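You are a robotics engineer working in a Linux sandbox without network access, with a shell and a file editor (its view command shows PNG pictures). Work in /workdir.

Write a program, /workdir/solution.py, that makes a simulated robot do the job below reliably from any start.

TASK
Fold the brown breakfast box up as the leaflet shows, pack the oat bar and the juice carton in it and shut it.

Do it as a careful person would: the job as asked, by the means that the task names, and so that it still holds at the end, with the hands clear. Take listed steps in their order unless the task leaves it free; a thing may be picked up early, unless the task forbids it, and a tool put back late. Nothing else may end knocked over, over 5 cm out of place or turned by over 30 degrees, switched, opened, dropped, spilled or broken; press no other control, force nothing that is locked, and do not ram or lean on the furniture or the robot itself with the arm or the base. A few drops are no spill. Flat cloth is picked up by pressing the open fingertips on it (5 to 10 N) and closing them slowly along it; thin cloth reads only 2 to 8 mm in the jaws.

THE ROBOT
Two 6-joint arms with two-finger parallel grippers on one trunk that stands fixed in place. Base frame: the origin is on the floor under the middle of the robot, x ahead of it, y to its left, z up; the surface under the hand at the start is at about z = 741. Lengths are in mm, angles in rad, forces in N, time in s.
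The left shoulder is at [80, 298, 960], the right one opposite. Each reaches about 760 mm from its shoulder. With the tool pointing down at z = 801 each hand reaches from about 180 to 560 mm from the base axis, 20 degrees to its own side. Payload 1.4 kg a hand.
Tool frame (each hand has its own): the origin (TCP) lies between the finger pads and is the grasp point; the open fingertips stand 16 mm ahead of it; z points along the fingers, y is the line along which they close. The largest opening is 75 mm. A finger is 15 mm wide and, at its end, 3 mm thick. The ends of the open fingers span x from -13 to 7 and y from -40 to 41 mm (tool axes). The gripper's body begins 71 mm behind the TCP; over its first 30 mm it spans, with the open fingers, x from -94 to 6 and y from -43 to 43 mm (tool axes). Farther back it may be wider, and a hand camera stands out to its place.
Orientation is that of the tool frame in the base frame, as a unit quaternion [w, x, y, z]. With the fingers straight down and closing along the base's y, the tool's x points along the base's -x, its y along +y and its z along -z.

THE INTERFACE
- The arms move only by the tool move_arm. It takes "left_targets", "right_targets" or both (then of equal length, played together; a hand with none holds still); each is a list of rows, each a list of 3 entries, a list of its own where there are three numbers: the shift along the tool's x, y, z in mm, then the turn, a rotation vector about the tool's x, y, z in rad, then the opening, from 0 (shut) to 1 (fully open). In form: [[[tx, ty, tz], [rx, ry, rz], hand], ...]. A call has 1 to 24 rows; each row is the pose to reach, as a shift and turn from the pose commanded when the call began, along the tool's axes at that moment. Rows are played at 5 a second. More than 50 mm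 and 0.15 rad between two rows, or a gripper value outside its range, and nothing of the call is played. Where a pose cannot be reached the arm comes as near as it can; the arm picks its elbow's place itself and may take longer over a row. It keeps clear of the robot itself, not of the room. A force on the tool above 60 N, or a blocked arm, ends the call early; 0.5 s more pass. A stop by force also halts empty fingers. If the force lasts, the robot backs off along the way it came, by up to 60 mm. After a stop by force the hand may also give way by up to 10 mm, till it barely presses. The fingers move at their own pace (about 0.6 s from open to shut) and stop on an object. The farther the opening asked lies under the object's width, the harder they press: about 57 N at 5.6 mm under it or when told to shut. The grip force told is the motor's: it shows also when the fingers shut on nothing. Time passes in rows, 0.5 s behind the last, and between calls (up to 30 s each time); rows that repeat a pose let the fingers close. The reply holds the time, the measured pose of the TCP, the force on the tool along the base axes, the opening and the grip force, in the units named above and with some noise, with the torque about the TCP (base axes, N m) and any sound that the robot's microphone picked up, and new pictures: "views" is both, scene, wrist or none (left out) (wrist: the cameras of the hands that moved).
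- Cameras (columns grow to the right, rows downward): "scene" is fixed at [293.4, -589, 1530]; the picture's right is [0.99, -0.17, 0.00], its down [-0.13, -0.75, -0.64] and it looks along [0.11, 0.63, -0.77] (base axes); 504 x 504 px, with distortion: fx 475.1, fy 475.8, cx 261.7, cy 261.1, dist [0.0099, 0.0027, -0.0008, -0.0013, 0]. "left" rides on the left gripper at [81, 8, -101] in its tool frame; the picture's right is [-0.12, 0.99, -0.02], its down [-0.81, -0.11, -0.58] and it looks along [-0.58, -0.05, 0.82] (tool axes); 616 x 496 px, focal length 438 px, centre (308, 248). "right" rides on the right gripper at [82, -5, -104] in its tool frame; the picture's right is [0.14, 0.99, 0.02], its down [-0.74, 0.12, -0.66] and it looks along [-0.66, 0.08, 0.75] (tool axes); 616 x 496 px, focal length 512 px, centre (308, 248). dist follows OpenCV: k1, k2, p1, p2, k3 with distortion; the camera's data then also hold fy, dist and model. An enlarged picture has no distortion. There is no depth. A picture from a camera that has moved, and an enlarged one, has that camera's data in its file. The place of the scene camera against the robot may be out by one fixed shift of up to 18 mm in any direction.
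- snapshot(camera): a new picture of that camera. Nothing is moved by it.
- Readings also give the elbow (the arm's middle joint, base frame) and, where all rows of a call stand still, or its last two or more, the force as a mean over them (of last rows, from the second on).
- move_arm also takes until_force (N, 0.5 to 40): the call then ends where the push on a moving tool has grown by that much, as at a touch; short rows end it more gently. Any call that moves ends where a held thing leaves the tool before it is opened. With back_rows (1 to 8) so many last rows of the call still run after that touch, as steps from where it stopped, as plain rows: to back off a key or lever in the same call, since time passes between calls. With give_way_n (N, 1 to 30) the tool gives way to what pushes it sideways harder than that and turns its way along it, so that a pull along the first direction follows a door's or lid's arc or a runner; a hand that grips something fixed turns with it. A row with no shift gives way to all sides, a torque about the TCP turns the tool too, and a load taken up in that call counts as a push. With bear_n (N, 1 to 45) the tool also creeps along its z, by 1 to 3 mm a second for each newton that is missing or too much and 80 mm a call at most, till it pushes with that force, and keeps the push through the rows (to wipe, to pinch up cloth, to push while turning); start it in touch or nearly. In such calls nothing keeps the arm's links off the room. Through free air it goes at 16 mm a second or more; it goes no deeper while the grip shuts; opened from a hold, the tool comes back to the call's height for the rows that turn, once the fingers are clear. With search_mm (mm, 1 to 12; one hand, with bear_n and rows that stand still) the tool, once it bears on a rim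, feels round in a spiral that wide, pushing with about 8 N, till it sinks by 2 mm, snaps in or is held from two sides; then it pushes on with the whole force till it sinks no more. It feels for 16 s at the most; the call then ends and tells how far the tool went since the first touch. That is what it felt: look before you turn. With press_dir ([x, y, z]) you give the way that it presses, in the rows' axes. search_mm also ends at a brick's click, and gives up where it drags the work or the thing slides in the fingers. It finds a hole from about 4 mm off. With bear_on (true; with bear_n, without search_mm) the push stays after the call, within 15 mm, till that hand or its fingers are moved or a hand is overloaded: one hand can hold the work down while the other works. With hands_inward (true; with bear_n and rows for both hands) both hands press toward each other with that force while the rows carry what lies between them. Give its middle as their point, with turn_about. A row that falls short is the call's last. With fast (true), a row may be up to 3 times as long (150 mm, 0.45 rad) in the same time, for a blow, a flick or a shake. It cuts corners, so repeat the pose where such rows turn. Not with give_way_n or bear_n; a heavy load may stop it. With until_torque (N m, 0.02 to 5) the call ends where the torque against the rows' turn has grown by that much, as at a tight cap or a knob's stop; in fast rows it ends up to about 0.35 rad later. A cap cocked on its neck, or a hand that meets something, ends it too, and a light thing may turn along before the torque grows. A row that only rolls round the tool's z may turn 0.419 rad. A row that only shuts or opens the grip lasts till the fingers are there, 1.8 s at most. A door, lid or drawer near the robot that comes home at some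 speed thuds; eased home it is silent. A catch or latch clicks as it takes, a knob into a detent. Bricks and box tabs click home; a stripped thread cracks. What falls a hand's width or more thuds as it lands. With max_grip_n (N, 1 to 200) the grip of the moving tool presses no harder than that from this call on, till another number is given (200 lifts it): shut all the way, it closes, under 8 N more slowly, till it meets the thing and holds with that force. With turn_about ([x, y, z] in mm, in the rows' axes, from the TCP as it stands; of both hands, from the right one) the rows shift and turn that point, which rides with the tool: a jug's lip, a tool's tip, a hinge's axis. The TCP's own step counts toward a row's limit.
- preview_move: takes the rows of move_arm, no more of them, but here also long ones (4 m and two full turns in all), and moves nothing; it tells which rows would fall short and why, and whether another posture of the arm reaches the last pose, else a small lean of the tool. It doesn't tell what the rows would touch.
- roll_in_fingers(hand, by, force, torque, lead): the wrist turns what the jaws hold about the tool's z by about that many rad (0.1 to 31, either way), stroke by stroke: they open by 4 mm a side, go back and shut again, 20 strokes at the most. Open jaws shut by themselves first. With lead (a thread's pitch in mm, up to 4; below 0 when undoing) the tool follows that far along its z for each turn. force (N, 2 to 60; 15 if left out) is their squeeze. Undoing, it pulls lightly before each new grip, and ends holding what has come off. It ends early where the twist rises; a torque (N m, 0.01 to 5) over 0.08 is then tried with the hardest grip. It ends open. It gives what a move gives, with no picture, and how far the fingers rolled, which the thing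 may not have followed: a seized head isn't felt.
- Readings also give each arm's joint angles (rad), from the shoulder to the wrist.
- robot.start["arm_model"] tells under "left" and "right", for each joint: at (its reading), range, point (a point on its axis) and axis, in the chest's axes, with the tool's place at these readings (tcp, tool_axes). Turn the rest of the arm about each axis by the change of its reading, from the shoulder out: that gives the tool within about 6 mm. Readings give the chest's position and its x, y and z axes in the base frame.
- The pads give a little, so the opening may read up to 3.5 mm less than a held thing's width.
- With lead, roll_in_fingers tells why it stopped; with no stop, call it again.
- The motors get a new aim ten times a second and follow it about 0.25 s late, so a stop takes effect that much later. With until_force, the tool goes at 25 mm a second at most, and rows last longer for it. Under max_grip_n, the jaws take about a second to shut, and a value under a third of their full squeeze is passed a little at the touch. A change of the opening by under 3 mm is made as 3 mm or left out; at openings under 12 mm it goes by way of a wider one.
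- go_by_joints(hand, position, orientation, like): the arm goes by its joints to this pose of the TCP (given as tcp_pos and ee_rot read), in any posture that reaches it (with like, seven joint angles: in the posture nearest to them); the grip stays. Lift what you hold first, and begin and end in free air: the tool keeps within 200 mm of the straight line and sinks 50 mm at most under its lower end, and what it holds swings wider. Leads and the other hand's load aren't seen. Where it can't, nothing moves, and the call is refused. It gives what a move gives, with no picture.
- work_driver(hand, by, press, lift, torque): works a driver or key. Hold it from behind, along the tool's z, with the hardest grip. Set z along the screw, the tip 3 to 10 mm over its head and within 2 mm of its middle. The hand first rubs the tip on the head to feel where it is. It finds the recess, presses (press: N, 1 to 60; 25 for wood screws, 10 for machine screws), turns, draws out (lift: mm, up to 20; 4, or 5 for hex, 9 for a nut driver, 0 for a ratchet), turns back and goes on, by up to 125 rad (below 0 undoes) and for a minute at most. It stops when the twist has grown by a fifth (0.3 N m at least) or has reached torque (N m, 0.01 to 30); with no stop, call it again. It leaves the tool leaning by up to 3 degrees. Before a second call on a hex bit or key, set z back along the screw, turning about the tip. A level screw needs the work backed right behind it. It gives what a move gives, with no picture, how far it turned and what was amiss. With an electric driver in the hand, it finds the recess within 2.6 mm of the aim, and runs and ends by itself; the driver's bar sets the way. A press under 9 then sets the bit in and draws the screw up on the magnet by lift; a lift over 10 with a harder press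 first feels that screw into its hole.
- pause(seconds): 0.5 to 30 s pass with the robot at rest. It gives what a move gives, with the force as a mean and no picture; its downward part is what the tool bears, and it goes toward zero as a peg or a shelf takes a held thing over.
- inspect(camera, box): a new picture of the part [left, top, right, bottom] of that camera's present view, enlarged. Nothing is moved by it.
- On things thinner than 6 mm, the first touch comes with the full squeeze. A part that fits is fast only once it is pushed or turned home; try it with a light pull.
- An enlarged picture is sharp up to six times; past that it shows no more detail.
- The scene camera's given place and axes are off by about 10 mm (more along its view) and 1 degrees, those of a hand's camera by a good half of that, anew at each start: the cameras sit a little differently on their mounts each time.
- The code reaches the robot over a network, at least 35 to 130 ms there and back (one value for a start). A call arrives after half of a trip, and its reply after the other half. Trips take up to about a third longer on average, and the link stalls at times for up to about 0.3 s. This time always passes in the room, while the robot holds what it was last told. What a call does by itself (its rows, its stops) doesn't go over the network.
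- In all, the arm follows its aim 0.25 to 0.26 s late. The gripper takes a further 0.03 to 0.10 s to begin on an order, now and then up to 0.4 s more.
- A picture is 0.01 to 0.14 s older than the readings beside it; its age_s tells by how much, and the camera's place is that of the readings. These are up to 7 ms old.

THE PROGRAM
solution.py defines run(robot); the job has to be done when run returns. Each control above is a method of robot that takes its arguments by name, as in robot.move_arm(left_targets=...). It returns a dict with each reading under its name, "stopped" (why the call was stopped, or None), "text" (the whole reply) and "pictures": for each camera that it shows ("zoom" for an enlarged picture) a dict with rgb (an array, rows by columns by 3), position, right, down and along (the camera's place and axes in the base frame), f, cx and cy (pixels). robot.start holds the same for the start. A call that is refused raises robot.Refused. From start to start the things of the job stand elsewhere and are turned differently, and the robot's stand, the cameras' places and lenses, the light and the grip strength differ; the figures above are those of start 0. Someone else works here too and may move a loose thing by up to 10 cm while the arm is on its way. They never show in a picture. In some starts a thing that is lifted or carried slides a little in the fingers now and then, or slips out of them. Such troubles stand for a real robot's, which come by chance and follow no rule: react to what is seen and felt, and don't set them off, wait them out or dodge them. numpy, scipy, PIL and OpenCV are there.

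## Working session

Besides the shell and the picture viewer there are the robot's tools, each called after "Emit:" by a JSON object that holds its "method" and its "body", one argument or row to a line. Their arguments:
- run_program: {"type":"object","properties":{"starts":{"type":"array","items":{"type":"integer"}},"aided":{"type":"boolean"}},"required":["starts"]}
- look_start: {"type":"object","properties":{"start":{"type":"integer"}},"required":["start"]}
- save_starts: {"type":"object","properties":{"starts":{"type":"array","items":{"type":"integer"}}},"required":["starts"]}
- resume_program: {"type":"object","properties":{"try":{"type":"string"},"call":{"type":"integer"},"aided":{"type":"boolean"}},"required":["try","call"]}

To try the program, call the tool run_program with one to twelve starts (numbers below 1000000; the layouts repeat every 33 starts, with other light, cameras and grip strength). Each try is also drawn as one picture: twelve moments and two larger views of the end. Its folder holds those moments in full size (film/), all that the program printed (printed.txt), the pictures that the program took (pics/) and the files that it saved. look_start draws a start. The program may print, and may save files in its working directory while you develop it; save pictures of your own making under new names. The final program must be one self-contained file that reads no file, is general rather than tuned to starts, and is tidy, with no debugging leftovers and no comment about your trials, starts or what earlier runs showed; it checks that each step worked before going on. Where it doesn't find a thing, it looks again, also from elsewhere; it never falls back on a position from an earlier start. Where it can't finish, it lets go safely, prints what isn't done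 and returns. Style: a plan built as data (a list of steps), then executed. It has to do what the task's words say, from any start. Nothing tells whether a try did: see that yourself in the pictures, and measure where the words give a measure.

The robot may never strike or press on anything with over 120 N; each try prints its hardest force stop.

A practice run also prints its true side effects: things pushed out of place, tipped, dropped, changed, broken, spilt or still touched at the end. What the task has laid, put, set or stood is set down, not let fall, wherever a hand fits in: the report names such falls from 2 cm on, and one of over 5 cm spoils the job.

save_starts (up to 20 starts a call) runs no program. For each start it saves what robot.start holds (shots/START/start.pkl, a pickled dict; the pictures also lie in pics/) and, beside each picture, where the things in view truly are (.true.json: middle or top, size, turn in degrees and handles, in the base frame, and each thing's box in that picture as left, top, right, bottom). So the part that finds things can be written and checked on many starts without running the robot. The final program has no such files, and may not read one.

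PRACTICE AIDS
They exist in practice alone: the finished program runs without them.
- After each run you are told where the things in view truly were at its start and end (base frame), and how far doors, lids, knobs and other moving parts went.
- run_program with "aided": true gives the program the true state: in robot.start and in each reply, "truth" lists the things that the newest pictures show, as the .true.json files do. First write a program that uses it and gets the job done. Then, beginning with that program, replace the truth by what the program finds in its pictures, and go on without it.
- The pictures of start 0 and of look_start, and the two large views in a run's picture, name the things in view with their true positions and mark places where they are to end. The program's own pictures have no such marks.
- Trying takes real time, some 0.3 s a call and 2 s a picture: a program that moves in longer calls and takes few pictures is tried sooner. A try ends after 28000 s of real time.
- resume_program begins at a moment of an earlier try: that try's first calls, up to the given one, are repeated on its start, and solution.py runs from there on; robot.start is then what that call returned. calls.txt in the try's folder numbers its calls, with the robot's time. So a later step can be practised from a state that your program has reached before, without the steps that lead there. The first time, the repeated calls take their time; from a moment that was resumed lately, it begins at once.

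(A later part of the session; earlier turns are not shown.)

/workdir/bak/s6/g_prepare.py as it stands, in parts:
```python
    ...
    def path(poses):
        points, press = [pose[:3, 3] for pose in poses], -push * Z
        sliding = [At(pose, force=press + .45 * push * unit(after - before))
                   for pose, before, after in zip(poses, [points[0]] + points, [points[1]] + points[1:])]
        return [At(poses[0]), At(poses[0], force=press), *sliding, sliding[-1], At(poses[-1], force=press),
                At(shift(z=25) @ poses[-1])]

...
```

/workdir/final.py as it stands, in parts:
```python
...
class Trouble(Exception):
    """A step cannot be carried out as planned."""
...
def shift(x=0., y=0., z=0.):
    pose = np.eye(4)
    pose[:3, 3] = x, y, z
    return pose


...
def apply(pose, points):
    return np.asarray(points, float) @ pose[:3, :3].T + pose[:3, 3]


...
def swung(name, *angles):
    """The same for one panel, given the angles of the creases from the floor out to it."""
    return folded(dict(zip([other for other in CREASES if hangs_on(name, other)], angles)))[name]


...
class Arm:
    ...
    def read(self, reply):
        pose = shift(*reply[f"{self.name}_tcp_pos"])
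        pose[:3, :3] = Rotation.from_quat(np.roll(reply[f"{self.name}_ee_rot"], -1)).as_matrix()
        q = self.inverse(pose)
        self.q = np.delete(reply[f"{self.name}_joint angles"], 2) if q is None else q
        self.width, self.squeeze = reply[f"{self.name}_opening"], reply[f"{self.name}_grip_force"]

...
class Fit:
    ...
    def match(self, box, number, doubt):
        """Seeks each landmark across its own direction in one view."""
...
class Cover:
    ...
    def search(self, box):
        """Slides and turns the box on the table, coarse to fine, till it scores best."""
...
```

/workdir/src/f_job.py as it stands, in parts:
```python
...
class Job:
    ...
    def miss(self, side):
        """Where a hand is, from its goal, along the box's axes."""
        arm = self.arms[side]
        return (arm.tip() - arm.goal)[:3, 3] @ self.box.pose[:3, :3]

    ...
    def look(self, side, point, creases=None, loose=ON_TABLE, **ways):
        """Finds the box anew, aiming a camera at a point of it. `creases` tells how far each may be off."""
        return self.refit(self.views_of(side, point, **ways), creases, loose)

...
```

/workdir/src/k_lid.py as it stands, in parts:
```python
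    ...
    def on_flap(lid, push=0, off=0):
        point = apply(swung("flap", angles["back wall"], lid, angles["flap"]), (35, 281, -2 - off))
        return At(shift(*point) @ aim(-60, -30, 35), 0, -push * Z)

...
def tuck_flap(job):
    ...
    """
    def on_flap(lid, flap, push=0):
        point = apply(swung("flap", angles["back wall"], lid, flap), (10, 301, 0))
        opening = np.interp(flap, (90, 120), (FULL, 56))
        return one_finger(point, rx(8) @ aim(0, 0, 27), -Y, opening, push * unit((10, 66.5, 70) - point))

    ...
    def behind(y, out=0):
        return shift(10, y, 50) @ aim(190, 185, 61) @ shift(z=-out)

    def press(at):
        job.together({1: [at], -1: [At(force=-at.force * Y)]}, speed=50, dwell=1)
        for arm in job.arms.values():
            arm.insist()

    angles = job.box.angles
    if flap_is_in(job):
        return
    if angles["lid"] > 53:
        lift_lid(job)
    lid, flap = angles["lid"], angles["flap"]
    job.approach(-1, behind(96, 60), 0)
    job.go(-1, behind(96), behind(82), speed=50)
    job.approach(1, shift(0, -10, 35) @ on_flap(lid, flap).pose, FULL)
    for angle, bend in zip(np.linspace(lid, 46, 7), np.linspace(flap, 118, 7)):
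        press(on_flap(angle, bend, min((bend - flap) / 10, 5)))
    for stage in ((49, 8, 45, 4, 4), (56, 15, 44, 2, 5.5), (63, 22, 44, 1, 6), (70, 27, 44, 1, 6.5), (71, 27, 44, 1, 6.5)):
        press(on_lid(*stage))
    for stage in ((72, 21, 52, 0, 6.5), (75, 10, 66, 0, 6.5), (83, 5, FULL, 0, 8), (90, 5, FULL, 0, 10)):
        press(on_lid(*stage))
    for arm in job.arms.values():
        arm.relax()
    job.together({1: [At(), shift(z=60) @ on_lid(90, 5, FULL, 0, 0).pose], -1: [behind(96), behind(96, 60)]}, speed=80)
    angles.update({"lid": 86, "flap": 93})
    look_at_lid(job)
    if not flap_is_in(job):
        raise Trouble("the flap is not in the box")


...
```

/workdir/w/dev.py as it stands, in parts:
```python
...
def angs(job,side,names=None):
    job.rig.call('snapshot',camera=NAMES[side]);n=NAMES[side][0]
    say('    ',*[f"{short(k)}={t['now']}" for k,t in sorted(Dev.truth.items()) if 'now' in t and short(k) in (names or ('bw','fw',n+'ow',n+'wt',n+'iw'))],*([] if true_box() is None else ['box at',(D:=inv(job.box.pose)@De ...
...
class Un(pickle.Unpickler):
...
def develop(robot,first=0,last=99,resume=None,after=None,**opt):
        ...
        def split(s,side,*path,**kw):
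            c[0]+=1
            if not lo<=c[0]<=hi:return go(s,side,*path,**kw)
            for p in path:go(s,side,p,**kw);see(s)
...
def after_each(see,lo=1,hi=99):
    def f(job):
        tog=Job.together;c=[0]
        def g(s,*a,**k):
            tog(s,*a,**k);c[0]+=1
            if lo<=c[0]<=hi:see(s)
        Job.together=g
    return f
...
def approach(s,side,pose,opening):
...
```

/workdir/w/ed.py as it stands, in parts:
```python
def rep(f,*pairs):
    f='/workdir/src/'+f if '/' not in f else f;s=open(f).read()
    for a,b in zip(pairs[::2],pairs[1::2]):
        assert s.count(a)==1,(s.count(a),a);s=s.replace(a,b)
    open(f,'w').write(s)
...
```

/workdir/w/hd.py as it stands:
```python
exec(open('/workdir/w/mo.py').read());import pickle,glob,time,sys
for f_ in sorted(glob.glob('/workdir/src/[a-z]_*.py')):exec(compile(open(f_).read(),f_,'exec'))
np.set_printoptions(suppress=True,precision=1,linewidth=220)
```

```bash
cd /workdir && RUN=191 w/lg | grep -v '^ s ' | cut -c1-150 | head -60
```

```text
191_start111
== 546: 24 tuck the flap in
548 l [10 82 50] e[-2.1 1.6 0.9] f[0.9 0.3 -0.4] w0.0
550 r [10 -13 180] e[0.5 -1.8 4. ] f[-0.4 0.6 -1.2] w75.0 | l [10 82 50] e[-1.5 1.9 1.1] f[0.6 0.1 -0.3] w0.0
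 bw=91.1 flap=50.9 lw=87.3 lid=36.6 rw=87.4 box at [1.7 -10. 0.8] 3.9
 tilt 0
554 r [10 -15 170] e[-1.1 0.6 4.7] f[-0.7 1.7 -3.1] w75.0 | l [10 82 50] e[-0.5 0.4 0.5] f[0.3 -1.1 0. ] w0.0
 bw=91.1 flap=52.7 lw=88.0 lid=41.9 rw=88.0 box at [1.7 -10. 0.8] 3.9
 tilt 0
558 r [10 -15 161] e[0.1 -0.4 2.6] f[-0.7 2.8 -3.9] w75.0 | l [10 82 50] e[0.9 -0.6 0.3] f[-0.3 -2.2 0.3] w0.0
 bw=91.1 flap=52.7 lw=88.2 lid=47.8 rw=88.2 box at [2.1 -7. 0.8] 5.1
 tilt 0
562 r [10 -14 152] e[-0.1 -1. -1.1] f[-1.1 4.3 -5.5] w75.0 | l [10 82 50] e[1.1 -1.5 0.4] f[-0.9 -3.4 0.7] w0.0
 bw=91.1 flap=50.6 lw=88.4 lid=55.2 rw=88.4 box at [2.2 -6. 0.8] 5.6
 tilt 0
566 r [10 -12 143] e[-0.4 23.9 -0.7] f[-0. 1.1 -2.7] w72.0 | l [10 82 50] e[2.8 -11.1 -1.5] f[-1.1 -2.9 1.3] w0.0
 bw=91.1 flap=48.9 lw=88.3 lid=49.8 rw=88.3 box at [3.9 -15.8 0.7] 4.6
 tilt 0
570 r [10 -12 136] e[-3. 22. 4.8] f[0.3 -0.5 -2.6] w65.0 | l [10 82 50] e[2.5 -11. -1.6] f[-1.3 -2.2 1.8] w0.0
 bw=91.1 flap=48.9 lw=88.2 lid=48.6 rw=88.2 box at [3.9 -16.2 0.7] 4.8
 tilt 0
574 r [10 -10 130] e[-0.7 15.8 4.8] f[0.7 -2.3 -1.4] w56.9 | l [10 82 50] e[1.6 -10.4 -1.9] f[-1.2 -1.1 2. ] w0.0
 bw=91.1 flap=48.8 lw=88.3 lid=49.9 rw=88.3 box at [5.4 -18.5 0.7] 4.3
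 tilt 0
578 r [10 -19 124] e[3.9 -6.9 -8.5] f[1.3 -2.1 0.2] w44.7 | l [10 82 50] e[0.4 -7.8 -1. ] f[-0.8 0. 1.7] w0.0
 bw=91.1 flap=48.6 lw=88.3 lid=51.1 rw=88.3 box at [9.4 -65.2 0.3] -2.1
 tilt 0
582 r [10 -24 113] e[14.1 -34.9 -17.5] f[-0.2 0. -2.3] w44.7 | l [10 82 50] e[1.6 4.2 5.1] f[-1. 1.1 0.8] w0.0
 bw=91.1 flap=48.2 lw=88.1 lid=42.9 rw=88.1 box at [9.8 -127.7 -0.3] -10.2
 tilt 0
586 r [10 -29 102] e[9.7 -20.8 -10.7] f[-1.5 1.3 -5. ] w44.7 | l [10 82 50] e[0. 7.8 3.6] f[-1.7 0.7 1.5] w0.0
 bw=91.1 flap=48.2 lw=87.7 lid=39.2 rw=87.7 box at [9.4 -128.5 -0.3] -10.3
 tilt 0
590 r [10 -32 91] e[4.6 -7.4 -8.9] f[-0.4 -0.2 -1.9] w44.7 | l [10 82 50] e[0.3 7.9 3.7] f[-2.3 -0.5 1.5] w0.0
 bw=91.1 flap=48.2 lw=87.6 lid=38.7 rw=87.7 box at [8.8 -129.3 -0.3] -10.1
 tilt 0
594 r [10 -33 89] e[3.3 -7. -7.3] f[-0.2 -0.1 -0.7] w44.7 | l [10 82 50] e[0.4 7.7 3.7] f[-2.7 -1.4 1.6] w0.0
 bw=91.1 flap=48.2 lw=87.7 lid=39.0 rw=87.7 box at [8.4 -129.3 -0.3] -10.1
 tilt 0
598 r [10 -38 88] e[0.8 -3.3 -6. ] f[0.3 -1.4 0.5] w51.6 | l [10 82 50] e[-1. 7.2 3.5] f[-2.6 -1.1 1.5] w0.0
599 r [10 -47 88] e[-1.6 1.7 -1.3] f[0.6 -1. 1.1] w65.5 | l [10 82 50] e[-1.2 5.9 2.9] f[-2.7 -1.7 1.5] w0.0
600 r [10 -55 79] e[-0.1 6. 0.8] f[0.2 -1. -0.8] w74.5 | l [10 82 50] e[-1.4 4.5 2.2] f[-2.7 -2.2 1.8] w0.0
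601 r [10 -55 69] e[-0.4 4.6 9.8] f[-1.4 -0.1 -6.4] w74.4 | l [10 82 50] e[-2.7 0.2 -0.1] f[-2.1 -1.8 2. ] w0.0
602 r [10 -55 129] e[0.2 3.7 2.4] f[0.2 -0.8 -0.1] w74.5 | l [-42 91 79] e[-2.3 2.5 1.8] f[1. 0.2 -0.8] w0.0
 # 610 0.40/236 moved [-88.9 -154.1 -0.6] -11.4 ERR [-91. -0.9 -0.2] 0.3 lid=29(36) flap=116(48) rw=88(87) lw=88(87)
RETRY 610 the box does not look as expected ['tuck_flap:154', 'look_at_lid:88', 'refit:144']
TROUBLE 610 could not tuck the flap in ['carry_out:48']
```

View /workdir/w/m.png

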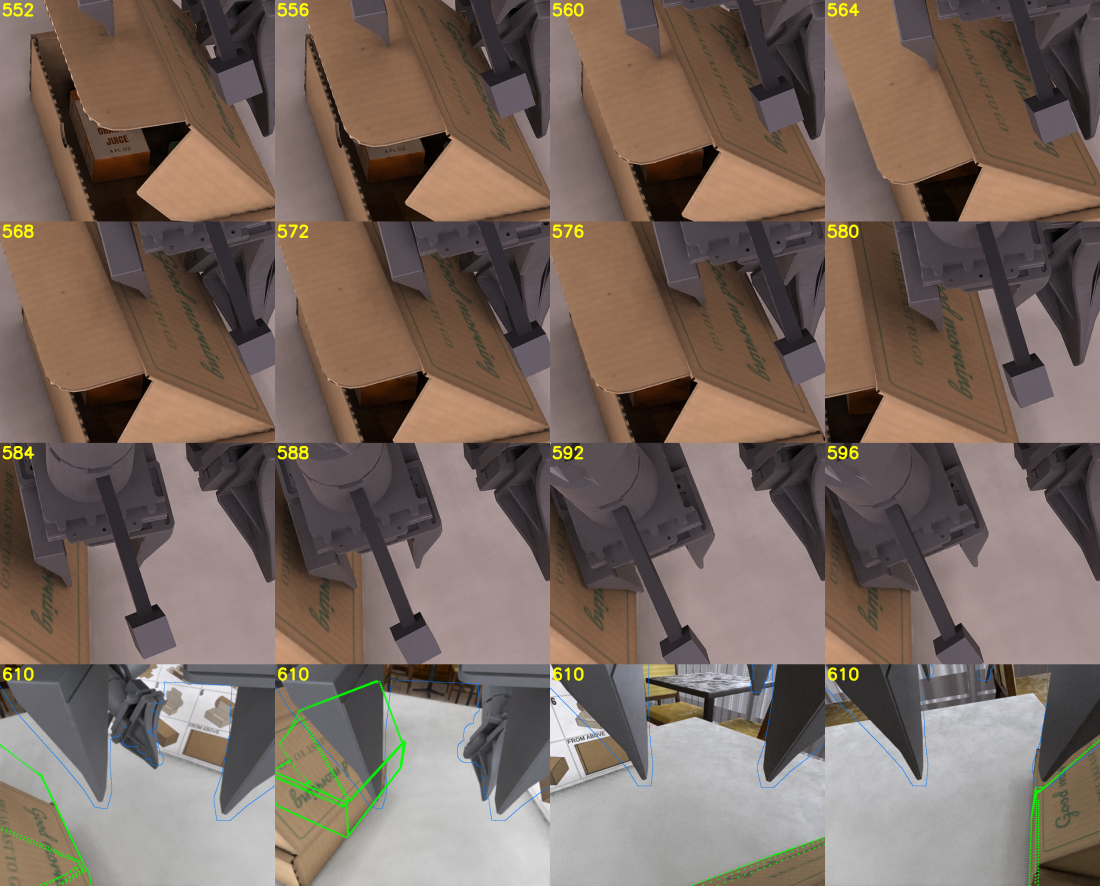

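```bash
cd /workdir && cat > w/tk.py <<'E'
import glob,re,sys,numpy as np
for f in sorted(glob.glob('/workdir/runs/*/log.txt')):
    n=int(f.split('/')[3][:3])
    if n<int(sys.argv[1]):continue
    t=open(f).read()
    m=re.search(r'== \d+: 24 tuck.*?(?=== \d+: |\Z)',t,re.S)
    if not m:continue
    pre=t[:m.start()].strip().split('\n')[-1]
    L=m[0].split('\n');num=lambda s:np.array(s.split(),float)
    R=[re.findall(r'e\[(.*?)\] f\[(.*?)\]',l) for l in L if re.match(r'\d+ r .*\| l',l)][:16]
    if len(R)<8:continue
    ey=[num(r[0][0])[1] for r in R];fy=[num(r[0][1])[1] for r in R];ly=[num(r[1][0])[1] for r in R]
    near=re.findall(r'near \d+ tuck_flap 1 (\d+ \d+)',m[0]);mv=re.findall(r'moved \[(.*?)\] (\S+)',m[0])
    print(f.split('/')[3][:12].replace('start',''),*re.findall(r'(?:lid|flap)=\S+',pre),'l%.0f'%ly[0],near[:1],'ey',*np.round(ey[:10]).astype(int),'| fy',*np.round(fy[3:8]).astype(int),'|',*([num(mv[-1][0])[1],mv[-1][1]] if mv else []),'RETRY'*('RETRY' in m[0]))
E
python w/tk.py 165; grep -n "def one_finger" -A8 src/*.py; grep -n '"flap"\|"lid"' src/b_box.py
```

```text
178_133 lid=41(40) flap=49(49) l1 [] ey -5 -4 -5 -1 2 2 2 8 8 -1 | fy 6 6 6 6 3 | -15.1 6.6 
190_111 lid=38(37) l3 ['49 14'] ey -1 0 -1 -1 24 22 15 -8 -34 -19 | fy 4 2 -1 -3 -2 | -20.0 5.1 RETRY
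190_149 lid=36(36) flap=49(48) l1 ['57 14'] ey -4 0 3 14 18 13 11 -3 -30 -18 | fy 2 0 -1 -2 -1 | -183.7 6.1 RETRY
190_54 lid=42(41) flap=50(50) l7 ['3 0'] ey -4 -3 -3 -2 1 2 1 4 4 4 | fy 4 5 6 6 4 | -12.5 1.3 
190_55 lid=42(41) flap=50(50) l6 ['15 14'] ey -2 0 -3 -3 -5 -3 1 10 10 2 | fy 5 6 7 6 4 | -12.6 0.6 
190_56 lid=42(42) flap=52(51) l6 ['1 0'] ey -1 -1 -1 -2 -2 -2 -2 3 2 2 | fy 4 6 6 6 5 | -6.0 1.2 
190_57 lid=40(40) flap=51(50) l5 ['18 6'] ey -2 -2 -4 -3 -2 2 2 7 8 4 | fy 5 6 6 6 4 | -19.3 4.2 
190_58 lid=39(38) flap=49(49) l4 ['29 6'] ey -3 -4 -4 -5 -1 1 1 9 9 2 | fy 5 6 6 7 4 | -19.0 6.5 
190_59 lid=54(54) flap=50(50) l10 ['7 6'] ey -1 1 0 -1 -2 -4 -3 7 10 10 | fy 4 5 6 6 4 | -16.1 6.3 
191_111 l2 [] ey -2 1 0 -1 24 22 16 -7 -35 -21 | fy 4 1 0 -2 -2 | -154.1 -11.4 RETRY
src/h_walls.py:5:def one_finger(point, orientation, toward, opening, force=(0, 0, 0)):
src/h_walls.py-6-    """The waypoint that puts one fingertip at a point: of the two, the one that lies toward a direction."""
src/h_walls.py-7-    jaw = np.sign(orientation[:3, 1] @ toward)
src/h_walls.py-8-    return At(shift(*point) @ orientation @ shift(y=-jaw * opening / 2), opening, force)
src/h_walls.py-9-
src/h_walls.py-10-
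src/h_walls.py-11-def edge_grip(x, y, wrist, camera):
src/h_walls.py-12-    """A pinch on the flat blank, with the wrist and the camera toward two bearings at right angles."""
src/h_walls.py-13-    return shift(x, y, THICK / 2) @ aim(camera, wrist, 90)
29:            ("lid", "back wall", (0, 1), 135.8, rectangle(-97, 97, 135.8, 265.3)),
30:            ("flap", "lid", (0, 1), 265.3, flap)]
38:                 (f"{name} wing", "lid", out, 96.8, wing * flip)]
```

```bash
cd /workdir && cp -r src bak/s17 && python - <<'E'
exec(open('w/ed.py').read())
rep('k_lid.py','''    def on_flap(lid, flap, push=0):
        point = apply(swung("flap", angles["back wall"], lid, flap), (10, 301, 0))
''','''    def on_flap(lid, flap, push=0):
        point = apply(swung("flap", angles["back wall"], lid, flap), (10, np.interp(flap, (60, 118), (307, 300)), 0))
''','''    lid, flap = angles["lid"], angles["flap"]
    job.approach(-1, behind(96, 60), 0)
    job.go(-1, behind(96), behind(82), speed=50)
    job.approach(1, shift(0, -10, 35) @ on_flap(lid, flap).pose, FULL)
    for angle, bend in zip(np.linspace(lid, 46, 7), np.linspace(flap, 118, 7)):
        press(on_flap(angle, bend, min((bend - flap) / 10, 5)))
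''','''    job.approach(-1, behind(96, 60), 0)
    job.go(-1, behind(96), behind(84), speed=50)
    job.look(1, (20, -10, 70), {"lid": 3, "flap": 3})
    lid, flap = angles["lid"], angles["flap"]
    job.approach(1, shift(0, -10, 35) @ on_flap(lid, flap).pose, FULL)
    for bend in np.linspace(flap, 118, 8):
        sunk = np.interp(bend, (flap, flap + 15, 118), (lid, max(lid, 46), 46))
        press(on_flap(sunk, bend, min((bend - flap) / 10, 5)))
        if job.miss(1)[1] > 11:
            raise Trouble("the finger has slipped off the flap")
''')
E
cat > solution.py <<'E'
exec(open('/workdir/w/dev.py').read())
TRIES=1
def see(job):
    angs(job,1,('lid','flap'))
def run(robot):
    T=robot.start['time_s'];R={'190_start111':546,'190_start149':513,'190_start54':546,'190_start55':588}
    for r in R:
        if abs(float(next(l for l in open(f'/workdir/runs/{r}/calls.txt') if l.split()[0]==str(R[r])).split()[1].strip('s'))-T)<1.5:break
    develop(robot,first=24,last=25,resume=(r,R[r]),before=after_each(see,2,14))
E
grep -m3 '^ *54[56]' runs/190_start111/calls.txt | cut -c1-120; cat w/ed.py | head -20
```

```text
545 1238.5 s move_arm
546 1238.6 s snapshot
def rep(f,*pairs):
    f='/workdir/src/'+f if '/' not in f else f;s=open(f).read()
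    for a,b in zip(pairs[::2],pairs[1::2]):
        assert s.count(a)==1,(s.count(a),a);s=s.replace(a,b)
    open(f,'w').write(s)
def redef(f,text):
    """replace (or append) the top-level defs/classes, or indented methods, given in text"""
    import re
    f='/workdir/src/'+f if '/' not in f else f;s=open(f).read();text=text.strip('\n');ind=re.match(' *',text).group()
    for part in re.split(r'\n\n+(?=%s(?:def|class) )'%ind,text):
        head=re.match(r' *(def|class) \w+',part).group();m=list(re.finditer(r'^%s\b.*\n(?:\n*%s .*\n)*'%(head,ind),s,re.M));assert len(m)<2,head
        if m:s=s[:m[0].start()]+part.rstrip('\n')+'\n'+s[m[0].end():]
        else:s+=('\n' if ind else '\n\n')+part.rstrip('\n')+'\n'
    open(f,'w').write(s)
```

```bash
cd /workdir && cat >> w/dev.py <<'E'
def where(robot,step,pattern='190_*'):
    C=[]
    for d in glob.glob(f'/workdir/runs/{pattern}'):
        m=re.search(r'== (\d+): %d '%step,open(d+'/log.txt').read())
        if m:C.append((abs(float(next(l for l in open(d+'/calls.txt') if l.split()[0]==m[1]).split()[1])-robot.start['time_s']),os.path.basename(d),int(m[1])))
    return min(C)[1:]
E
cat > solution.py <<'E'
exec(open('/workdir/w/dev.py').read())
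TRIES=1
def see(job):
    angs(job,1,('lid','flap'))
def run(robot):develop(robot,first=24,last=25,resume=where(robot,24),before=after_each(see,2,14))
E
grep -h '== [0-9]*: \(8\|19\|23\|24\) ' runs/190_*/log.txt -H | sed 's/runs.//; s/.log.txt:==//' | cut -c1-28 | paste - - - -
```

```text
190_start111 202: 8 raise th	190_start111 404: 19 pack th	190_start111 510: 23 fold th	190_start111 546: 24 tuck th
190_start112 218: 8 raise th	190_start112 411: 19 pack th	190_start149 202: 8 raise th	190_start149 385: 19 pack th
190_start149 478: 23 fold th	190_start149 513: 24 tuck th	190_start53 263: 8 raise the	190_start54 213: 8 raise the
190_start54 406: 19 pack the	190_start54 511: 23 fold the	190_start54 546: 24 tuck the	190_start55 259: 8 raise the
190_start55 458: 19 pack the	190_start55 554: 23 fold the	190_start55 588: 24 tuck the	190_start56 221: 8 raise the
190_start56 419: 19 pack the	190_start56 524: 23 fold the	190_start56 559: 24 tuck the	190_start57 220: 8 raise the
190_start57 415: 19 pack the	190_start57 530: 23 fold the	190_start57 565: 24 tuck the	190_start58 206: 8 raise the
190_start58 400: 19 pack the	190_start58 501: 23 fold the	190_start58 534: 24 tuck the	190_start59 254: 8 raise the
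190_start59 437: 19 pack the	190_start59 536: 23 fold the	190_start59 572: 24 tuck the	
```

Emit:
{"method": "resume_program", "body": {
  "try": "190_start111",
  "call": 546,
  "aided": true
}}

```text
start 111: the program ran to its end; ended at 1298 s after 49 calls; force stops 0; side effects: none; picture: runs/192_start111/film.png
truly, at the start (base frame, mm): brown breakfast box middle [393.0, 104.0, 743.0], turned -89.0 degrees; oat bar middle [391.0, -240.0, 751.0], turned -13.0 degrees; brown breakfast box inside top [397.0, 104.0, 745.0], turned -89.0 degrees; juice carton middle [257.0, 445.0, 756.0], turned 154.0 degrees; brown breakfast box left inner wall middle [389.0, 322.0, 743.0], turned to 0.0 degrees (shut 90.0, open 0.0); brown breakfast box left wall top middle [390.0, 284.0, 743.0], turned to 0.0 degrees (shut 90.0, open 0.0); brown breakfast box left outer wall middle [390.0, 247.0, 743.0], turned to 0.0 degrees (shut 90.0, open 0.0); brown breakfast box right front ear middle [297.0, -33.0, 743.0], turned to -0.0 degrees (shut 90.0, open 0.0); brown breakfast box left front ear middle [291.0, 236.0, 743.0], turned to -0.0 degrees (shut 90.0, open 0.0); brown breakfast box front wall middle [293.0, 102.0, 743.0], turned to 0.0 degrees (shut 90.0, open 0.0); brown breakfast box left back ear middle [490.0, 241.0, 743.0], turned to 0.0 degrees (shut 90.0, open 0.0); brown breakfast box right outer wall middle [396.0, -39.0, 743.0], turned to 0.0 degrees (shut 90.0, open 0.0); brown breakfast box right wall top middle [397.0, -77.0, 743.0], turned to 0.0 degrees (shut 90.0, open 0.0); brown breakfast box right inner wall middle [398.0, -114.0, 743.0], turned to 0.0 degrees (shut 90.0, open 0.0); brown breakfast box right back ear middle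 [496.0, -29.0, 743.0], turned to 0.0 degrees (shut 90.0, open 0.0); brown breakfast box left lid wing middle [592.0, 231.0, 743.0], turned to 0.0 degrees (shut 90.0, open 0.0)
truly, at the end (base frame, mm): brown breakfast box right wall top middle [459.0, -99.0, 813.0], turned to 83.0 degrees (shut 90.0, open 0.0); brown breakfast box left wall top middle [448.0, 111.0, 813.0], turned to 84.4 degrees (shut 90.0, open 0.0); brown breakfast box right lid wing middle [459.0, -91.0, 784.0], turned to 89.2 degrees (shut 90.0, open 0.0); brown breakfast box right inner wall middle [459.0, -95.0, 779.0], turned to 96.4 degrees (shut 90.0, open 0.0); brown breakfast box right outer wall middle [459.0, -102.0, 778.0], turned to 89.6 degrees (shut 90.0, open 0.0); brown breakfast box right front ear middle [422.0, -100.0, 777.0], turned to 89.6 degrees (shut 90.0, open 0.0); brown breakfast box lid middle [454.0, 6.0, 810.0], turned to 90.9 degrees (shut 90.0, open 0.0); brown breakfast box left lid wing middle [449.0, 104.0, 784.0], turned to 89.1 degrees (shut 90.0, open 0.0); brown breakfast box left front ear middle [411.0, 109.0, 777.0], turned to 89.6 degrees (shut 90.0, open 0.0); brown breakfast box left inner wall middle [449.0, 108.0, 779.0], turned to 94.9 degrees (shut 90.0, open 0.0); brown breakfast box left outer wall middle [448.0, 115.0, 778.0], turned to 89.6 degrees (shut 90.0, open 0.0); brown breakfast box front wall middle [387.0, 3.0, 778.0], turned to 89.2 degrees (shut 90.0, open 0.0); brown breakfast box tuck flap middle [390.0, 3.0, 777.0], turned to 88.7 degrees (shut 90.0, open 0.0); brown breakfast box back wall middle [519.0, 10.0, 778.0], turned to 91.1 degrees (shut 90.0, open 0.0); leaflet middle [814.0, 191.0, 875.0], turned -83.0 degrees
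truly, parts that move: brown breakfast box left inner wall turns from 90 (shut) to 0 (open) degrees: 0 at the start, 0 to 94.9 on the way, 94.9 at the end; brown breakfast box left wall top turns from 90 (shut) to 0 (open) degrees: 0 at the start, 0 to 84.4 on the way, 84.4 at the end; brown breakfast box left outer wall turns from 90 (shut) to 0 (open) degrees: 0 at the start, 0 to 89.6 on the way, 89.6 at the end; brown breakfast box right front ear turns from 90 (shut) to 0 (open) degrees: -0 at the start, -0 to 89.6 on the way, 89.6 at the end; brown breakfast box left front ear turns from 90 (shut) to 0 (open) degrees: -0 at the start, -0 to 89.6 on the way, 89.6 at the end; brown breakfast box front wall turns from 90 (shut) to 0 (open) degrees: 0 at the start, 0 to 90 on the way, 89.2 at the end; brown breakfast box left back ear turns from 90 (shut) to 0 (open) degrees: 0 at the start, 0 to 0 on the way, 0 at the end; brown breakfast box right outer wall turns from 90 (shut) to 0 (open) degrees: 0 at the start, 0 to 89.6 on the way, 89.6 at the end
done 89s
```

```bash
cd /workdir && w/lg | cut -c1-130 | sed 's/ w0.0//; s/l \[10 84 50\]/l/' | head -60
```

```text
192_start111
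== 546: 24 tuck the flap in
548 l e[-1.5 2.5 1.8] f[0.6 0.2 -0.1]
 # 552 0.85/437 moved [-0.4 -9.2 0.3] 2.8 ERR [-0.9 -0.9 -0.5] 0.1 rw=88(87) lw=88(87)
554 r [10 -19 180] e[-0.8 -1.6 2.9] f[-0.4 0.7 -1.4] w75.0 | l [15 92 50] e[-1.1 3.1 1.9] f[0.3 -0.2 0.1]
 flap=53.0 lid=36.3 box at [0.9 0.8 0.6] -0.1
556 r [10 -28 161] e[-0.7 -0. 0.8] f[-0.7 1.8 -3. ] w75.0 | l [15 92 50] e[1.2 0.7 1.8] f[-0.7 -1.6 0.4]
 flap=63.3 lid=42.9 box at [0.9 0.8 0.6] -0.1
558 r [10 -28 148] e[1. -0.2 -0.8] f[-0.3 2.2 -1.9] w75.0 | l [15 92 50] e[1.2 0.3 1.3] f[-1.3 -2.8 0.7]
 flap=70.5 lid=46.7 box at [1.6 3.6 0.6] 1.0
560 r [10 -24 143] e[2.3 -0.5 -1.7] f[-0.2 2.7 -1.3] w75.0 | l [15 92 50] e[1.2 -0.8 0.9] f[-1.7 -3.7 0.8]
 flap=76.6 lid=48.5 box at [2.2 4.8 0.6] 1.9
562 r [10 -19 139] e[2.1 -0.9 -1.4] f[-0.3 3.6 -1.4] w75.0 | l [15 92 50] e[1. -1.6 1. ] f[-2.2 -4.7 1.1]
 flap=84.0 lid=49.3 box at [2.6 5.2 0.6] 2.3
564 r [10 -16 135] e[0.7 2.1 -0.1] f[-1.1 5. -3.8] w70.3 g1.5 | l [15 92 50] e[0.6 -2.4 1.7] f[-2.1 -5.1 1.4]
 flap=95.9 lid=48.8 box at [2.6 6.1 0.6] 3.2
566 r [10 -14 132] e[0.5 0.8 3.3] f[-1.6 5.5 -5. ] w63.8 g3.0 | l [15 92 50] e[0.5 -2.4 2. ] f[-2.1 -4.9 1.5]
 flap=102.5 lid=47.4 box at [2.6 6.3 0.6] 3.3
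568 r [10 -11 131] e[0.4 0.4 1.8] f[-1.3 5.1 -4.2] w57.9 g1.4 | l [15 92 50] e[0.6 -2.2 2.6] f[-2. -4.6 1.4]
 flap=111.3 lid=47.2 box at [2.7 7.2 0.6] 3.9
570 r [10 -20 123] e[-0.2 7.8 -0.5] f[-0.6 3. -4.2] w45.4 g2.4 | l [15 92 50] e[0.4 -1.8 3.3] f[-1.4 -3.5 1.1]
 flap=122.4 lid=49.8 box at [2.9 8.6 0.6] 4.7
 !! 572 ['stopped in row 2 (right hand): the held thing left the tool']
573 r [10 -25 113] e[-0.8 3.4 -4.9] f[0.4 -0.4 -3.3] w43.4 g4.3 | l [15 92 50] e[0.3 -2.1 3.2] f[-1. -0.9 0.9]
 flap=125.0 lid=61.0 box at [3.9 7.5 0.6] 4.4
575 r [10 -29 101] e[8.2 -17.8 -16.3] f[0. 0.2 -2.9] w42.6 | l [15 92 50] e[-0.1 -2. 2.8] f[-0.5 0.6 0.8]
 flap=98.5 lid=79.4 box at [8.6 -1.5 0.5] 3.6
577 r [10 -33 90] e[4.9 -10.6 -5.9] f[-1.2 2.3 -5.7] w42.4 | l [15 92 50] e[0.7 1. 4.3] f[-0.3 0.6 -0. ]
 flap=97.7 lid=80.7 box at [5.5 3.4 0.6] 3.1
579 r [10 -33 89] e[4.1 -8. -4.1] f[-1.6 3.3 -5.8] w42.6 | l [15 92 50] e[1.5 2.3 4.7] f[-0.6 0.3 -0.3]
 flap=97.8 lid=80.7 box at [4.8 5.4 0.6] 3.3
581 r [10 -38 88] e[1.7 4.6 -2.8] f[-0.4 -0.7 -2.1] w51.4 | l [15 92 50] e[-0.1 4.6 4. ] f[-0.4 0.8 -0.5]
582 r [10 -48 87] e[0.3 3.9 -4.4] f[0.4 -1.3 0.5] w66.5 | l [15 92 50] e[0.1 4.7 3.4] f[-0.8 0.3 -0.1]
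583 r [10 -55 78] e[0.4 7.4 0.9] f[0.1 -1.6 -1.1] w74.5 | l [15 92 50] e[0.5 4.4 3.4] f[-1.1 -0.2 0.1]
584 r [10 -56 68] e[0.5 2.2 2.3] f[-0.1 -1.4 -2.9] w74.5 | l [15 92 50] e[0.2 4.4 3.3] f[-1.3 -0.7 0.1]
585 r [10 -56 128] e[0.5 1.6 -0.3] f[0.5 -0.8 1.3] w74.5 | l [-42 91 79] e[0.8 2.5 -0.4] f[-0.4 -0.4 0.1]
 # 595 0.97/1375 moved [1.2 0.5 1.5] 2.1 ERR [-0.9 0.3 1. ] 0.3 lid=84(91) flap=87(89)
== 595: end
done 89s
```

```bash
cd /workdir && RUN=190_start53 w/lg '== .*: 6 ' | cut -c1-150 | head -60; sed -n 1,135p src/h_walls.py
```

```text
190_start53
== 223: 6 raise the back wall
 # 227 0.94/437 moved [0.3 0.9 -0. ] -0.1 ERR [0.3 0.9 -0. ] -0.3
 near 230 take_back_ear -1 0 6
231 l [-40 15 3] e[-2.9 -1.6 3.2] f[1.1 0.7 -7.1] w75.0
232 l [-40 15 3] e[-3.1 -0.2 3.7] f[0.4 0.1 -21.6] w75.0
235 r [142 96 4] e[-0.5 -1.9 1.6] f[-5.3 0.1 0.8] w50.8 g3.3
236 r [152 96 74] e[1. 2. 0.9] f[-0. -0.4 0.5] w50.4
 # 238 0.97/220 moved [-0.4 -0.7 0.1] 0.2 ERR [-0.1 -0.2 0.1] 0.0 rbe=19(19)
241 r [116 103 13] e[3.7 2.8 2.9] f[-1.8 -0.4 -1.3] w2.1
242 l [-40 15 43] e[2.4 4.4 4.7] f[-0.3 -0.6 -0.4] w75.0
244 r [116 66 40] e[-4.1 -16. -0.5] f[-3.5 6. -5.7] w2.1
245 r [116 66 40] e[-5.4 -4.5 3.5] f[-0.9 3.1 -3.7] w2.1
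 # 249 0.94/395 moved [-12.8 -0.5 1.5] -2.3 ERR [0. 0.1 0.5] 0.1 t1 bw=69(68) rbe=45(41)
253 l [-93 87 54] e[2. -6.1 0.7] f[-0.3 1.8 -0.4] w39.8
254 l [-93 87 54] e[3.4 -1.5 0.4] f[-2.4 -0.7 0.4] w2.3
255 r [127 72 37] e[-2.4 -4.4 1.3] f[-1.4 2.6 -2.6] w25.1
256 r [409 -184 804] e[3.3 0.7 2.6] f[-1.3 -1.4 1.7] w25.1
== 256: 7 hold the back wall upright
257 l [-93 63 58] e[-0.3 -3.9 3.1] f[1.3 1.3 -0.3] w2.3 | r [260 0 120] e[0.3 0.8 0. ] f[-0.1 0.1 -0.3] w25.1
258 l [-93 63 58] e[1.5 -4.4 1.8] f[0.3 1.3 -0.6] w2.3
259 l [-93 63 58] e[1.4 -4.4 2.1] f[0.7 2.5 -2.4] w2.3
 # 263 0.91/315 moved [-1.4 -6.7 0.9] -0.1 ERR [0.9 0. 0.9] 0.1 bw=92(92) rbe=23(23)
== 263: 8 raise the front wall
266 l [-100 69 59] e[-0.9 2.4 1.2] f[0.4 1.1 0.3] w2.3 | r [169 -102 41] e[-0.8 -9.8 -6.4] f[-0.7 1.8 -0.2] w49.9
267 r [117 -102 48] e[0.3 -2.1 -1.1] f[-0.5 0.7 -0.4] w0.0
RETRY 267 the right hand does not hold the card ['raise_front_wall:108', 'check_pinch:74']
268 r [118 -105 46] e[0.4 -2.3 -0.3] f[-1. 1.1 -1. ] w14.0
 !! 269 ["right hand out of reach, approached as far as the arm can: row 3 (row 3: the arm would meet the robot's body; short by 6.0 mm and 0.0 rad)"]
 !! 270 ["right hand out of reach, approached as far as the arm can: row 1 (row 1: the arm would meet the robot's body; short by 10.0 mm and 0.035 rad
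 !! 271 ["right hand out of reach, approached as far as the arm can: row 1 (row 1: the arm would meet the robot's body; short by 5.0 mm and 0.017 rad)
272 l [-101 71 60] e[-0.1 0.2 0.3] f[0.3 0.5 -1.1] w2.3
276 l [-92 69 57] e[-0.6 6.8 8. ] f[0.3 -0.6 -0.3] w15.6
279 l [-92 69 57] e[1. -6.9 -0.4] f[0.6 1.8 -0.5] w4.1
280 l [-92 69 57] e[1. -7.1 0.1] f[0.8 2.1 -2.3] w3.9
 # 284 0.93/387 moved [-3.3 -12.7 0.6] -3.2 ERR [1.1 0. 1.5] -0.0 rfe=13(1)
287 l [-101 77 58] e[0.3 -5.6 1.4] f[1. 2.5 0.2] w3.5 | r [169 -102 41] e[-0.2 -2.6 -2.4] f[1.3 -0.4 2.1] w50.4
288 r [117 -102 48] e[1.2 -1.4 -1.1] f[-0.8 0.7 -0.7] w0.0
RETRY 288 the right hand does not hold the card ['raise_front_wall:108', 'check_pinch:74']
289 r [119 -104 47] e[0.7 -0.6 0.7] f[-1. 1.1 -1.1] w14.0
290 l [-101 71 60] e[-0.8 -0.2 1.3] f[-0.1 -1.1 -1.7] w3.5
 !! 291 ["right hand out of reach, approached as far as the arm can: row 1 (row 1: the arm would meet the robot's body; short by 5.0 mm and 0.0 rad)"]
TROUBLE 291 could not raise the front wall ['carry_out:48']


# ------------------------------------------------------------------- the front and back walls

def one_finger(point, orientation, toward, opening, force=(0, 0, 0)):
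    """The waypoint that puts one fingertip at a point: of the two, the one that lies toward a direction."""
    jaw = np.sign(orientation[:3, 1] @ toward)
    return At(shift(*point) @ orientation @ shift(y=-jaw * opening / 2), opening, force)


def edge_grip(x, y, wrist, camera):
    """A pinch on the flat blank, with the wrist and the camera toward two bearings at right angles."""
    return shift(x, y, THICK / 2) @ aim(camera, wrist, 90)


def tilted(side, angle):
    """Lifts one side of the box by turning it about the floor's other side."""
    return about((-108 * side, 0, 0), ry(-angle * side))


def flick_ear(job, push):
    """Lifts the right back ear off the table, by pushing a fingertip on its edge and drawing it up."""
    def at(point, force=(0, 0, 0)):
        return one_finger(point, aim(-90, 0, 10), X, 50, force)

    edge = np.array([167, 96, 0.])
    job.reach(1, at(edge + (5, 0, 30)).pose, 50)
    job.go(1, at(edge + (5, 0, 6)), at(edge + 4 * X, -1.5 * Z), *[at(edge, (-push, 0, up)) for up in (-2.5, -1, 0, 1)],
           speed=30)
    folds = [swung("right back ear", 0, angle) for angle in (12, 24, 36, 48, 60)]
    job.go(1, *[at(apply(fold, edge), fold[:3, :3] @ (-push, 0, 1)) for fold in folds],
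           at(edge + (-15, 0, 55)), at(edge + (10, 0, 70)), speed=60)
    job.box.angles["right back ear"] = 20


def take_back_ear(job):
    """Pinches the right back ear while the left hand holds the blank down. Gives the grip on the flat wall."""
    ear, angles = "right back ear", job.box.angles
    pin = shift(-40, 15, THICK) @ aim(200, 200, 20)
    job.approach(-1, shift(z=25) @ pin, FULL)
    job.go(-1, pin, At(force=-4 * Z), speed=60)
    for push in (5.5, 7, 8.5, 6.5, 8):
        if angles[ear] < 14 and angles["back wall"] < 15:
            job.go(-1, At(force=-4 * push * Z))
            flick_ear(job, push)
            job.look(1, (110, 60, 0), {ear: 15}, ways=[(-50, 0, 25)])
    if angles[ear] < 14 and angles["back wall"] < 15:
        raise Trouble("the ear does not come off the table")

    orientation, wall = aim(-90, 0, 45) @ ry(16), swung("back wall", angles["back wall"])
    points = [((185, 103, 35), 36), ((180, 103, 7), 36), ((148, 103, 7), 36)]
    points += [(apply(swung(ear, 0, angle), (105 + out, 103, 0)), opening)
               for out, angle, opening in ((42, 25, 36), (38, 45, 30), (16, 45, 20), (16, 45, 12))]
    path = [one_finger(point, orientation, X, opening) for point, opening in points]
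    grip = shift(*apply(swung(ear, 0, 45), (121, 103, THICK / 2))) @ orientation
    job.reach(1, wall @ path[0].pose, 36)
    job.go(1, *path, At(grip, 0), frame=job.box.pose @ wall, speed=80, dwell=3)
    job.go(-1, At(), shift(z=40) @ pin)
    angles[ear] = 45
    job.check_pinch(1)
    return grip


def back_wall_grip(angle):
    """The left hand's pinch on the back wall, between its ear and the lid's wing."""
    return swung("back wall", angle) @ edge_grip(-93, 123, 148, 58)


def raise_back_wall(job):
    """The right hand draws the back wall up by its ear and brings it to where the left can take it over."""
    if job.holder:
        return
    angles, lead = job.box.angles, job.stand_at(360, -25, -82)
    job.look(1, (60, 40, 0), {"back wall": 3, "right back ear": 3})
    if angles["back wall"] < 10 and not lies_square(job, 3):
        square_blank(job)
        job.rest(1)
    grip = take_back_ear(job)
    job.reach(-1, shift(-260, -30, 110) @ aim(-110))
    job.go(1, *[swung("back wall", angle) @ grip for angle in np.linspace(angles["back wall"], 73, 7)])
    for _ in range(3):
        angles["back wall"], job.box.pose = 71, lead
        job.go(1, swung("back wall", 73) @ grip, speed=60)
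        job.look(-1, (-70, 60, 30), {"back wall": 6, "lid": 2}, loose=(12, 12, 2, 2, 1, 4))
        approach, hold = (back_wall_grip(angles["back wall"]) @ shift(z=-out) for out in (80, 0))
        if all(job.arms[-1].solve(job.box.pose @ pose, SLACK / 2) is not None for pose in (approach, hold)):
            break
        lead = job.stand_at(375, -10, -88) @ inv(job.stand_at(*job.box.pose[:2, 3], heading(job.box.pose))) @ lead
    job.reach(-1, approach, 40)
    job.go(-1, hold)
    job.pinch(-1)
    job.holder, job.anchor = -1, job.arms[-1].goal
    job.let_go(1)


def raise_front_wall(job):
    """The left hand tips the box, so that the right can pinch the front ear and draw the wall up by it."""
    def grip(wall, ear, out=0):
        return swung("right front ear", wall, ear) @ edge_grip(127, -102.5, -42, -132) @ shift(z=-out)

    held, tilt, start = job.held(), tilted(1, 8), job.box.angles["front wall"]
    if start > 35:
        return
    scoop = grip(start, 40)
    job.reach(1, tilt @ shift(60, 0, 30) @ scoop, 50)
    job.together({-1: [tilt @ held], 1: [At(), tilt @ shift(50, 0, -14) @ scoop]})
    job.go(1, tilt @ shift(8, 0, -14) @ scoop, At(tilt @ shift(z=-6) @ scoop, 24), At(tilt @ scoop, 0), speed=50, dwell=3)
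    job.check_pinch(1)
    job.together({-1: [At(held, force=-2 * Z)], 1: [grip(start, 52)]}, speed=60)
    job.check_pinch(1, -1)
    job.go(1, *[At(grip(wall, np.interp(wall, (0, 40, 80, 105), (52, 35, -10, -5))), force=-2 * Z)
                for wall in np.linspace(start, 105, 8)])
    job.go(1, grip(80, 0), grip(60, 5), speed=80)
    job.let_go(1)
    job.box.angles.update({"front wall": 52, "right front ear": 0})
    job.look(1, (60, -30, 30), {"front wall": 10, "right front ear": 12})
    if job.box.angles["front wall"] < 35:
        raise Trouble("the front wall did not come up")


def crease_front_wall(job):
    """Presses the front wall far over, so that it stands upright when it has sprung back."""
    def pose(y, z, lean):
        return shift(-35, y, z) @ ry(12) @ aim(0, -90, lean)

    def on_wall(angle):
        return pose(*apply(swung("front wall", angle), (0, -122.5, -1.5))[1:], np.interp(angle, (40, 140), (25, 12)))

    def push(angle):
        return np.interp(angle, (50, 90, 138, 142, 150), (0, 3.5, 6, 10, 20)) * apply(rx(-min(angle, 150)), Z)

    def press(angles, speed):
        job.together({1: [At(on_wall(angle), force=push(angle)) for angle in angles],
                      -1: [At(force=(0, min(0, .5 - push(angle) @ (0, 1, .4 * (angle > 90))), -1)) for angle in angles]},
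                     speed=speed)
```

```bash
cd /workdir && sed -n 135,200p src/h_walls.py; cat > w/fw.py <<'E'
import glob,re,sys,numpy as np
for f in sorted(glob.glob('/workdir/runs/*/log.txt')):
    n=int(f.split('/')[3][:3])
    if n<int(sys.argv[1]):continue
    t=re.sub(' +',' ',open(f).read()).replace('[ ','[')
    m=re.search(r'== \d+: 8 raise.*?(?=== \d+: |\Z)',t,re.S)
    if not m:continue
    pre=t[:m.start()].strip().split('\n')[-1];L=m[0].split('\n')
    if len(L)<3:continue
    print(f.split('/')[3][:12].replace('start',''),*re.findall(r'moved (\[.*?\] \S+)',pre),*re.findall(r'bw=\S+',pre),'|',*re.findall(r'e(\[.*?\])',L[1]),'|',*re.findall(r'e(\[.*?\]) f(\[.*?\]) (\S+)',L[2])[0],'RETRY'*('RETRY' in m[0]))
E
python w/fw.py 150 | tail -42
```

```text
                     speed=speed)

    job.reach(1, pose(-135, 100, 15), 0)
    job.go(1, pose(-130, 25, 22))
    press((55, 65, 78, 90, 100, 110, 120, 130, 138), 60)
    press((142, 150, 160), 40)
    job.let_crease_set(15)
    press((130, 115), 50)
    job.together({1: [on_wall(angle) for angle in (100, 85, 70, 60)] + [pose(-110, 120, 15)], -1: [At(force=-Z)]}, speed=50)
    job.box.angles.update({"front wall": 95, "right front ear": -36, "left front ear": -36})
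    job.look(1, (60, -30, 30), {"right front ear": 8, "front wall": 4, "left front ear": 5, "back wall": 2})
    if job.box.angles["front wall"] < 72:
        raise Trouble("the front wall does not stay upright")


def lean_back_wall(job, angle):
    """Sets the back wall to an angle, if the left hand holds it."""
    if job.holder == -1:
        job.anchor = job.box.pose @ swung("back wall", angle - job.box.angles["back wall"]) @ job.held()
        job.go(-1, job.keeping(3), speed=20, dwell=2)
        job.box.angles["back wall"] = angle


def hold_back_wall(job):
    """Stands the back wall upright and sets the box where the right hand reaches all round it."""
    upright = back_wall_grip(94)
    job.together({-1: [back_wall_grip(angle) for angle in np.linspace(job.box.angles["back wall"], 94, 4)],
                  1: [shift(260, 0, 120) @ aim(-60, -20, 35)]})
    job.box.pose = job.stand_at(475, -15, -86)
    job.anchor = job.box.pose @ upright
    job.box.angles.update({"back wall": 94, "right back ear": 22})
    job.go(-1, upright, speed=50)
    job.arms[-1].insist(1)
    job.go(-1, upright, At(force=-Z))
    job.look(1, (60, 0, 30), {"back wall": 3, "right back ear": 8})
    if job.box.angles["back wall"] < 85:
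        raise Trouble("the back wall is not upright")
163_100 [0.3 -4. 0.6] 0.3 bw=91(91) | [-0.8 -1.3 5.6] [-1.7 -8.5 -4. ] | [-1.4 -0.7 1.2] [0.6 -0.3 -0.1] w2.2 
163_101 [-0.7 -3.5 1.4] 0.2 bw=91(89) | [-1.2 -0.2 1.6] [-1.6 -10. -5.7] | [0.1 3.5 5. ] [-0.7 0.4 -1.3] w2.2 
163_102 [-4.2 -4.8 0.7] 0.3 bw=92(91) | [0.3 0.2 4.6] [0.5 -5.3 -1.4] | [-1.2 3.3 4.2] [0.2 -0.4 -0.5] w2.2 
163_103 [-0.6 -4.6 0.4] -0.1 bw=92(92) | [-1.9 2.4 8.1] [-1.2 -7. -5.7] | [-0.7 -0.1 2.5] [-0.8 1.1 -1.6] w2.3 
163_75 [-3.9 -5.1 0.9] 0.3 bw=91(91) | [0.5 1.3 4.2] [0.2 1.4 -0.6] | [-0.5 3.1 1.9] [0.9 -1.1 1. ] w2.1 
163_76 [0.5 -4.6 1.3] 0.0 bw=92(91) | [-1. 0.8 7.3] [-0.2 -9.1 -5.9] | [-1.6 1.1 4.3] [-0.5 0.7 -1.3] w2.1 
163_78 [-1.4 -4.3 0.5] 0.4 bw=92(91) | [-0.3 -1.2 5.9] [-2.1 -8.8 -5. ] | [-1.5 3. 3.5] [0.3 -0.4 -0.8] w2.2 
163_79 [-1.8 -1.9 0.5] 0.2 bw=92(92) | [-0.1 0.2 9.1] [-2.3 -8.2 -4.3] | [-1.1 2. 2.5] [-0.2 0.2 -1. ] w3.1 
163_80 [-0.1 -5.2 -0. ] 0.5 bw=92(91) | [-0.5 1.1 4.8] [-1.7 -6.4 -4.5] | [-1.3 0.1 2.3] [-0.1 0.4 -0.7] w2.2 
163_81 [-2.2 -4.4 0.1] -0.2 bw=93(92) | [0.7 0.2 9.5] [-2.1 -7.3 -5.9] | [-2.1 0.9 0.2] [3.3 -2.8 2.8] w2.2 
163_83 [0.2 -4.1 1.7] 0.5 bw=90(89) | [0.2 0.4 1.5] [1.4 -7.4 -5. ] | [0.7 1.1 1.9] [-1.3 1.1 -1.6] w2.1 
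163_99 [0.6 -2.7 1.4] 0.9 bw=91(91) | [-1.5 -1. 4.2] [-0.9 -8.7 -6.5] | [-0.5 2.2 2.9] [0. -0.1 -0.4] w2.1 
174_104 [0.5 -4.5 0.8] 0.4 bw=91(90) | [2. -0.3 4. ] [-1.1 -5.9 -3.8] | [-1.1 2.3 3.2] [0.7 -0.6 0.3] w2.2 
174_105 [0.5 -3.4 0.4] 0.6 bw=92(92) | [-1.8 1.5 5.6] [-3.7 -12.2 -15.9] | [-3.3 1.2 -5.8] [-2.9 2.7 -8.7] w2.2 
174_106 [-3. -6.1 1.1] 0.1 bw=92(91) | [-1.2 -1.1 5.3] [-1.2 -4.7 -4.3] | [-1.9 1. 2.7] [0.9 -0.6 0.5] w2.3 
174_107 [-1.2 -4.2 0.6] 0.1 bw=92(92) | [0.1 0.6 5.5] [-2. -7.8 -4.3] | [-1.7 -0.2 2.3] [0.7 -0.4 0.2] w2.0 
174_109 [2.3 -0.7 0.8] 1.1 bw=91(90) | [-1.7 0. 5.2] [-3.7 -7. -5.1] | [-2.9 -0. 2.3] [1.8 -1.2 1.4] w2.2 
174_110 [-0.5 -10.8 0.2] -0.6 bw=92(91) | [0.9 -3.7 6.5] [-0.8 -7.7 -4.3] | [-1.8 0.2 2.5] [0.7 -0.4 0.1] w2.1 
174_115 [0.8 -5.8 2.5] -0.4 bw=91(89) | [0.7 1.2 1.7] [-0.4 -4.7 -4.3] | [-0.5 1.4 1.1] [0.2 -0.4 -0. ] w2.0 
174_116 [0.2 -5.2 1.7] -0.2 bw=91(90) | [0.6 0.2 4.7] [-0.5 -7.5 -6. ] | [-1.8 0.3 1.9] [1.3 -1. 0.8] w2.2 
174_117 [-0.8 -6.6 0.6] -0.2 bw=92(92) | [0. -2. 10.4] [0.8 -8.1 -6.2] | [-1.1 0.3 1.3] [0.6 -0.5 0.2] w2.0 
174_118 [-1.9 -6.2 0.6] -0.1 bw=92(91) | [-0.1 -1.7 6.2] [-1.3 -7.7 -5.8] | [-1.1 1.3 2.7] [0.2 -0.1 -0.3] w2.4 
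174_133 [-3.2 -5.1 0.2] 0.0 bw=92(92) | [-0.6 3. 7. ] [-0.8 -7.4 -4.8] | [-1.7 -0.7 3. ] [-0.3 0.8 -1.3] w2.2 
174_135 [-2.5 -2.8 0.1] 0.3 bw=92(91) | [0.1 0.5 7.7] [1.6 -8.6 -4.5] | [-0.8 2.1 4.2] [-0.6 0.7 -1.4] w2.2 Traceback (most recent call last):
  File "/workdir/w/fw.py", line 10, in <module>
    print(f.split('/')[3][:12].replace('start',''),*re.findall(r'moved (\[.*?\] \S+)',pre),*re.findall(r'bw=\S+',pre),'|',*re.findall(r'e(\[.*?\])',L[1]),'|',*re.findall(r'e(\[.*?\]) f(\[.*?\]) (\S+)',L[2])[0],'RETRY'*('RETRY' in m[0]))
                                                                                                                                                               ~~~~~~~~~~~~~~~~~~~~~~~~~~~~~~~~~~~~~~~~~~~~~~~^^^
IndexError: list index out of range
```

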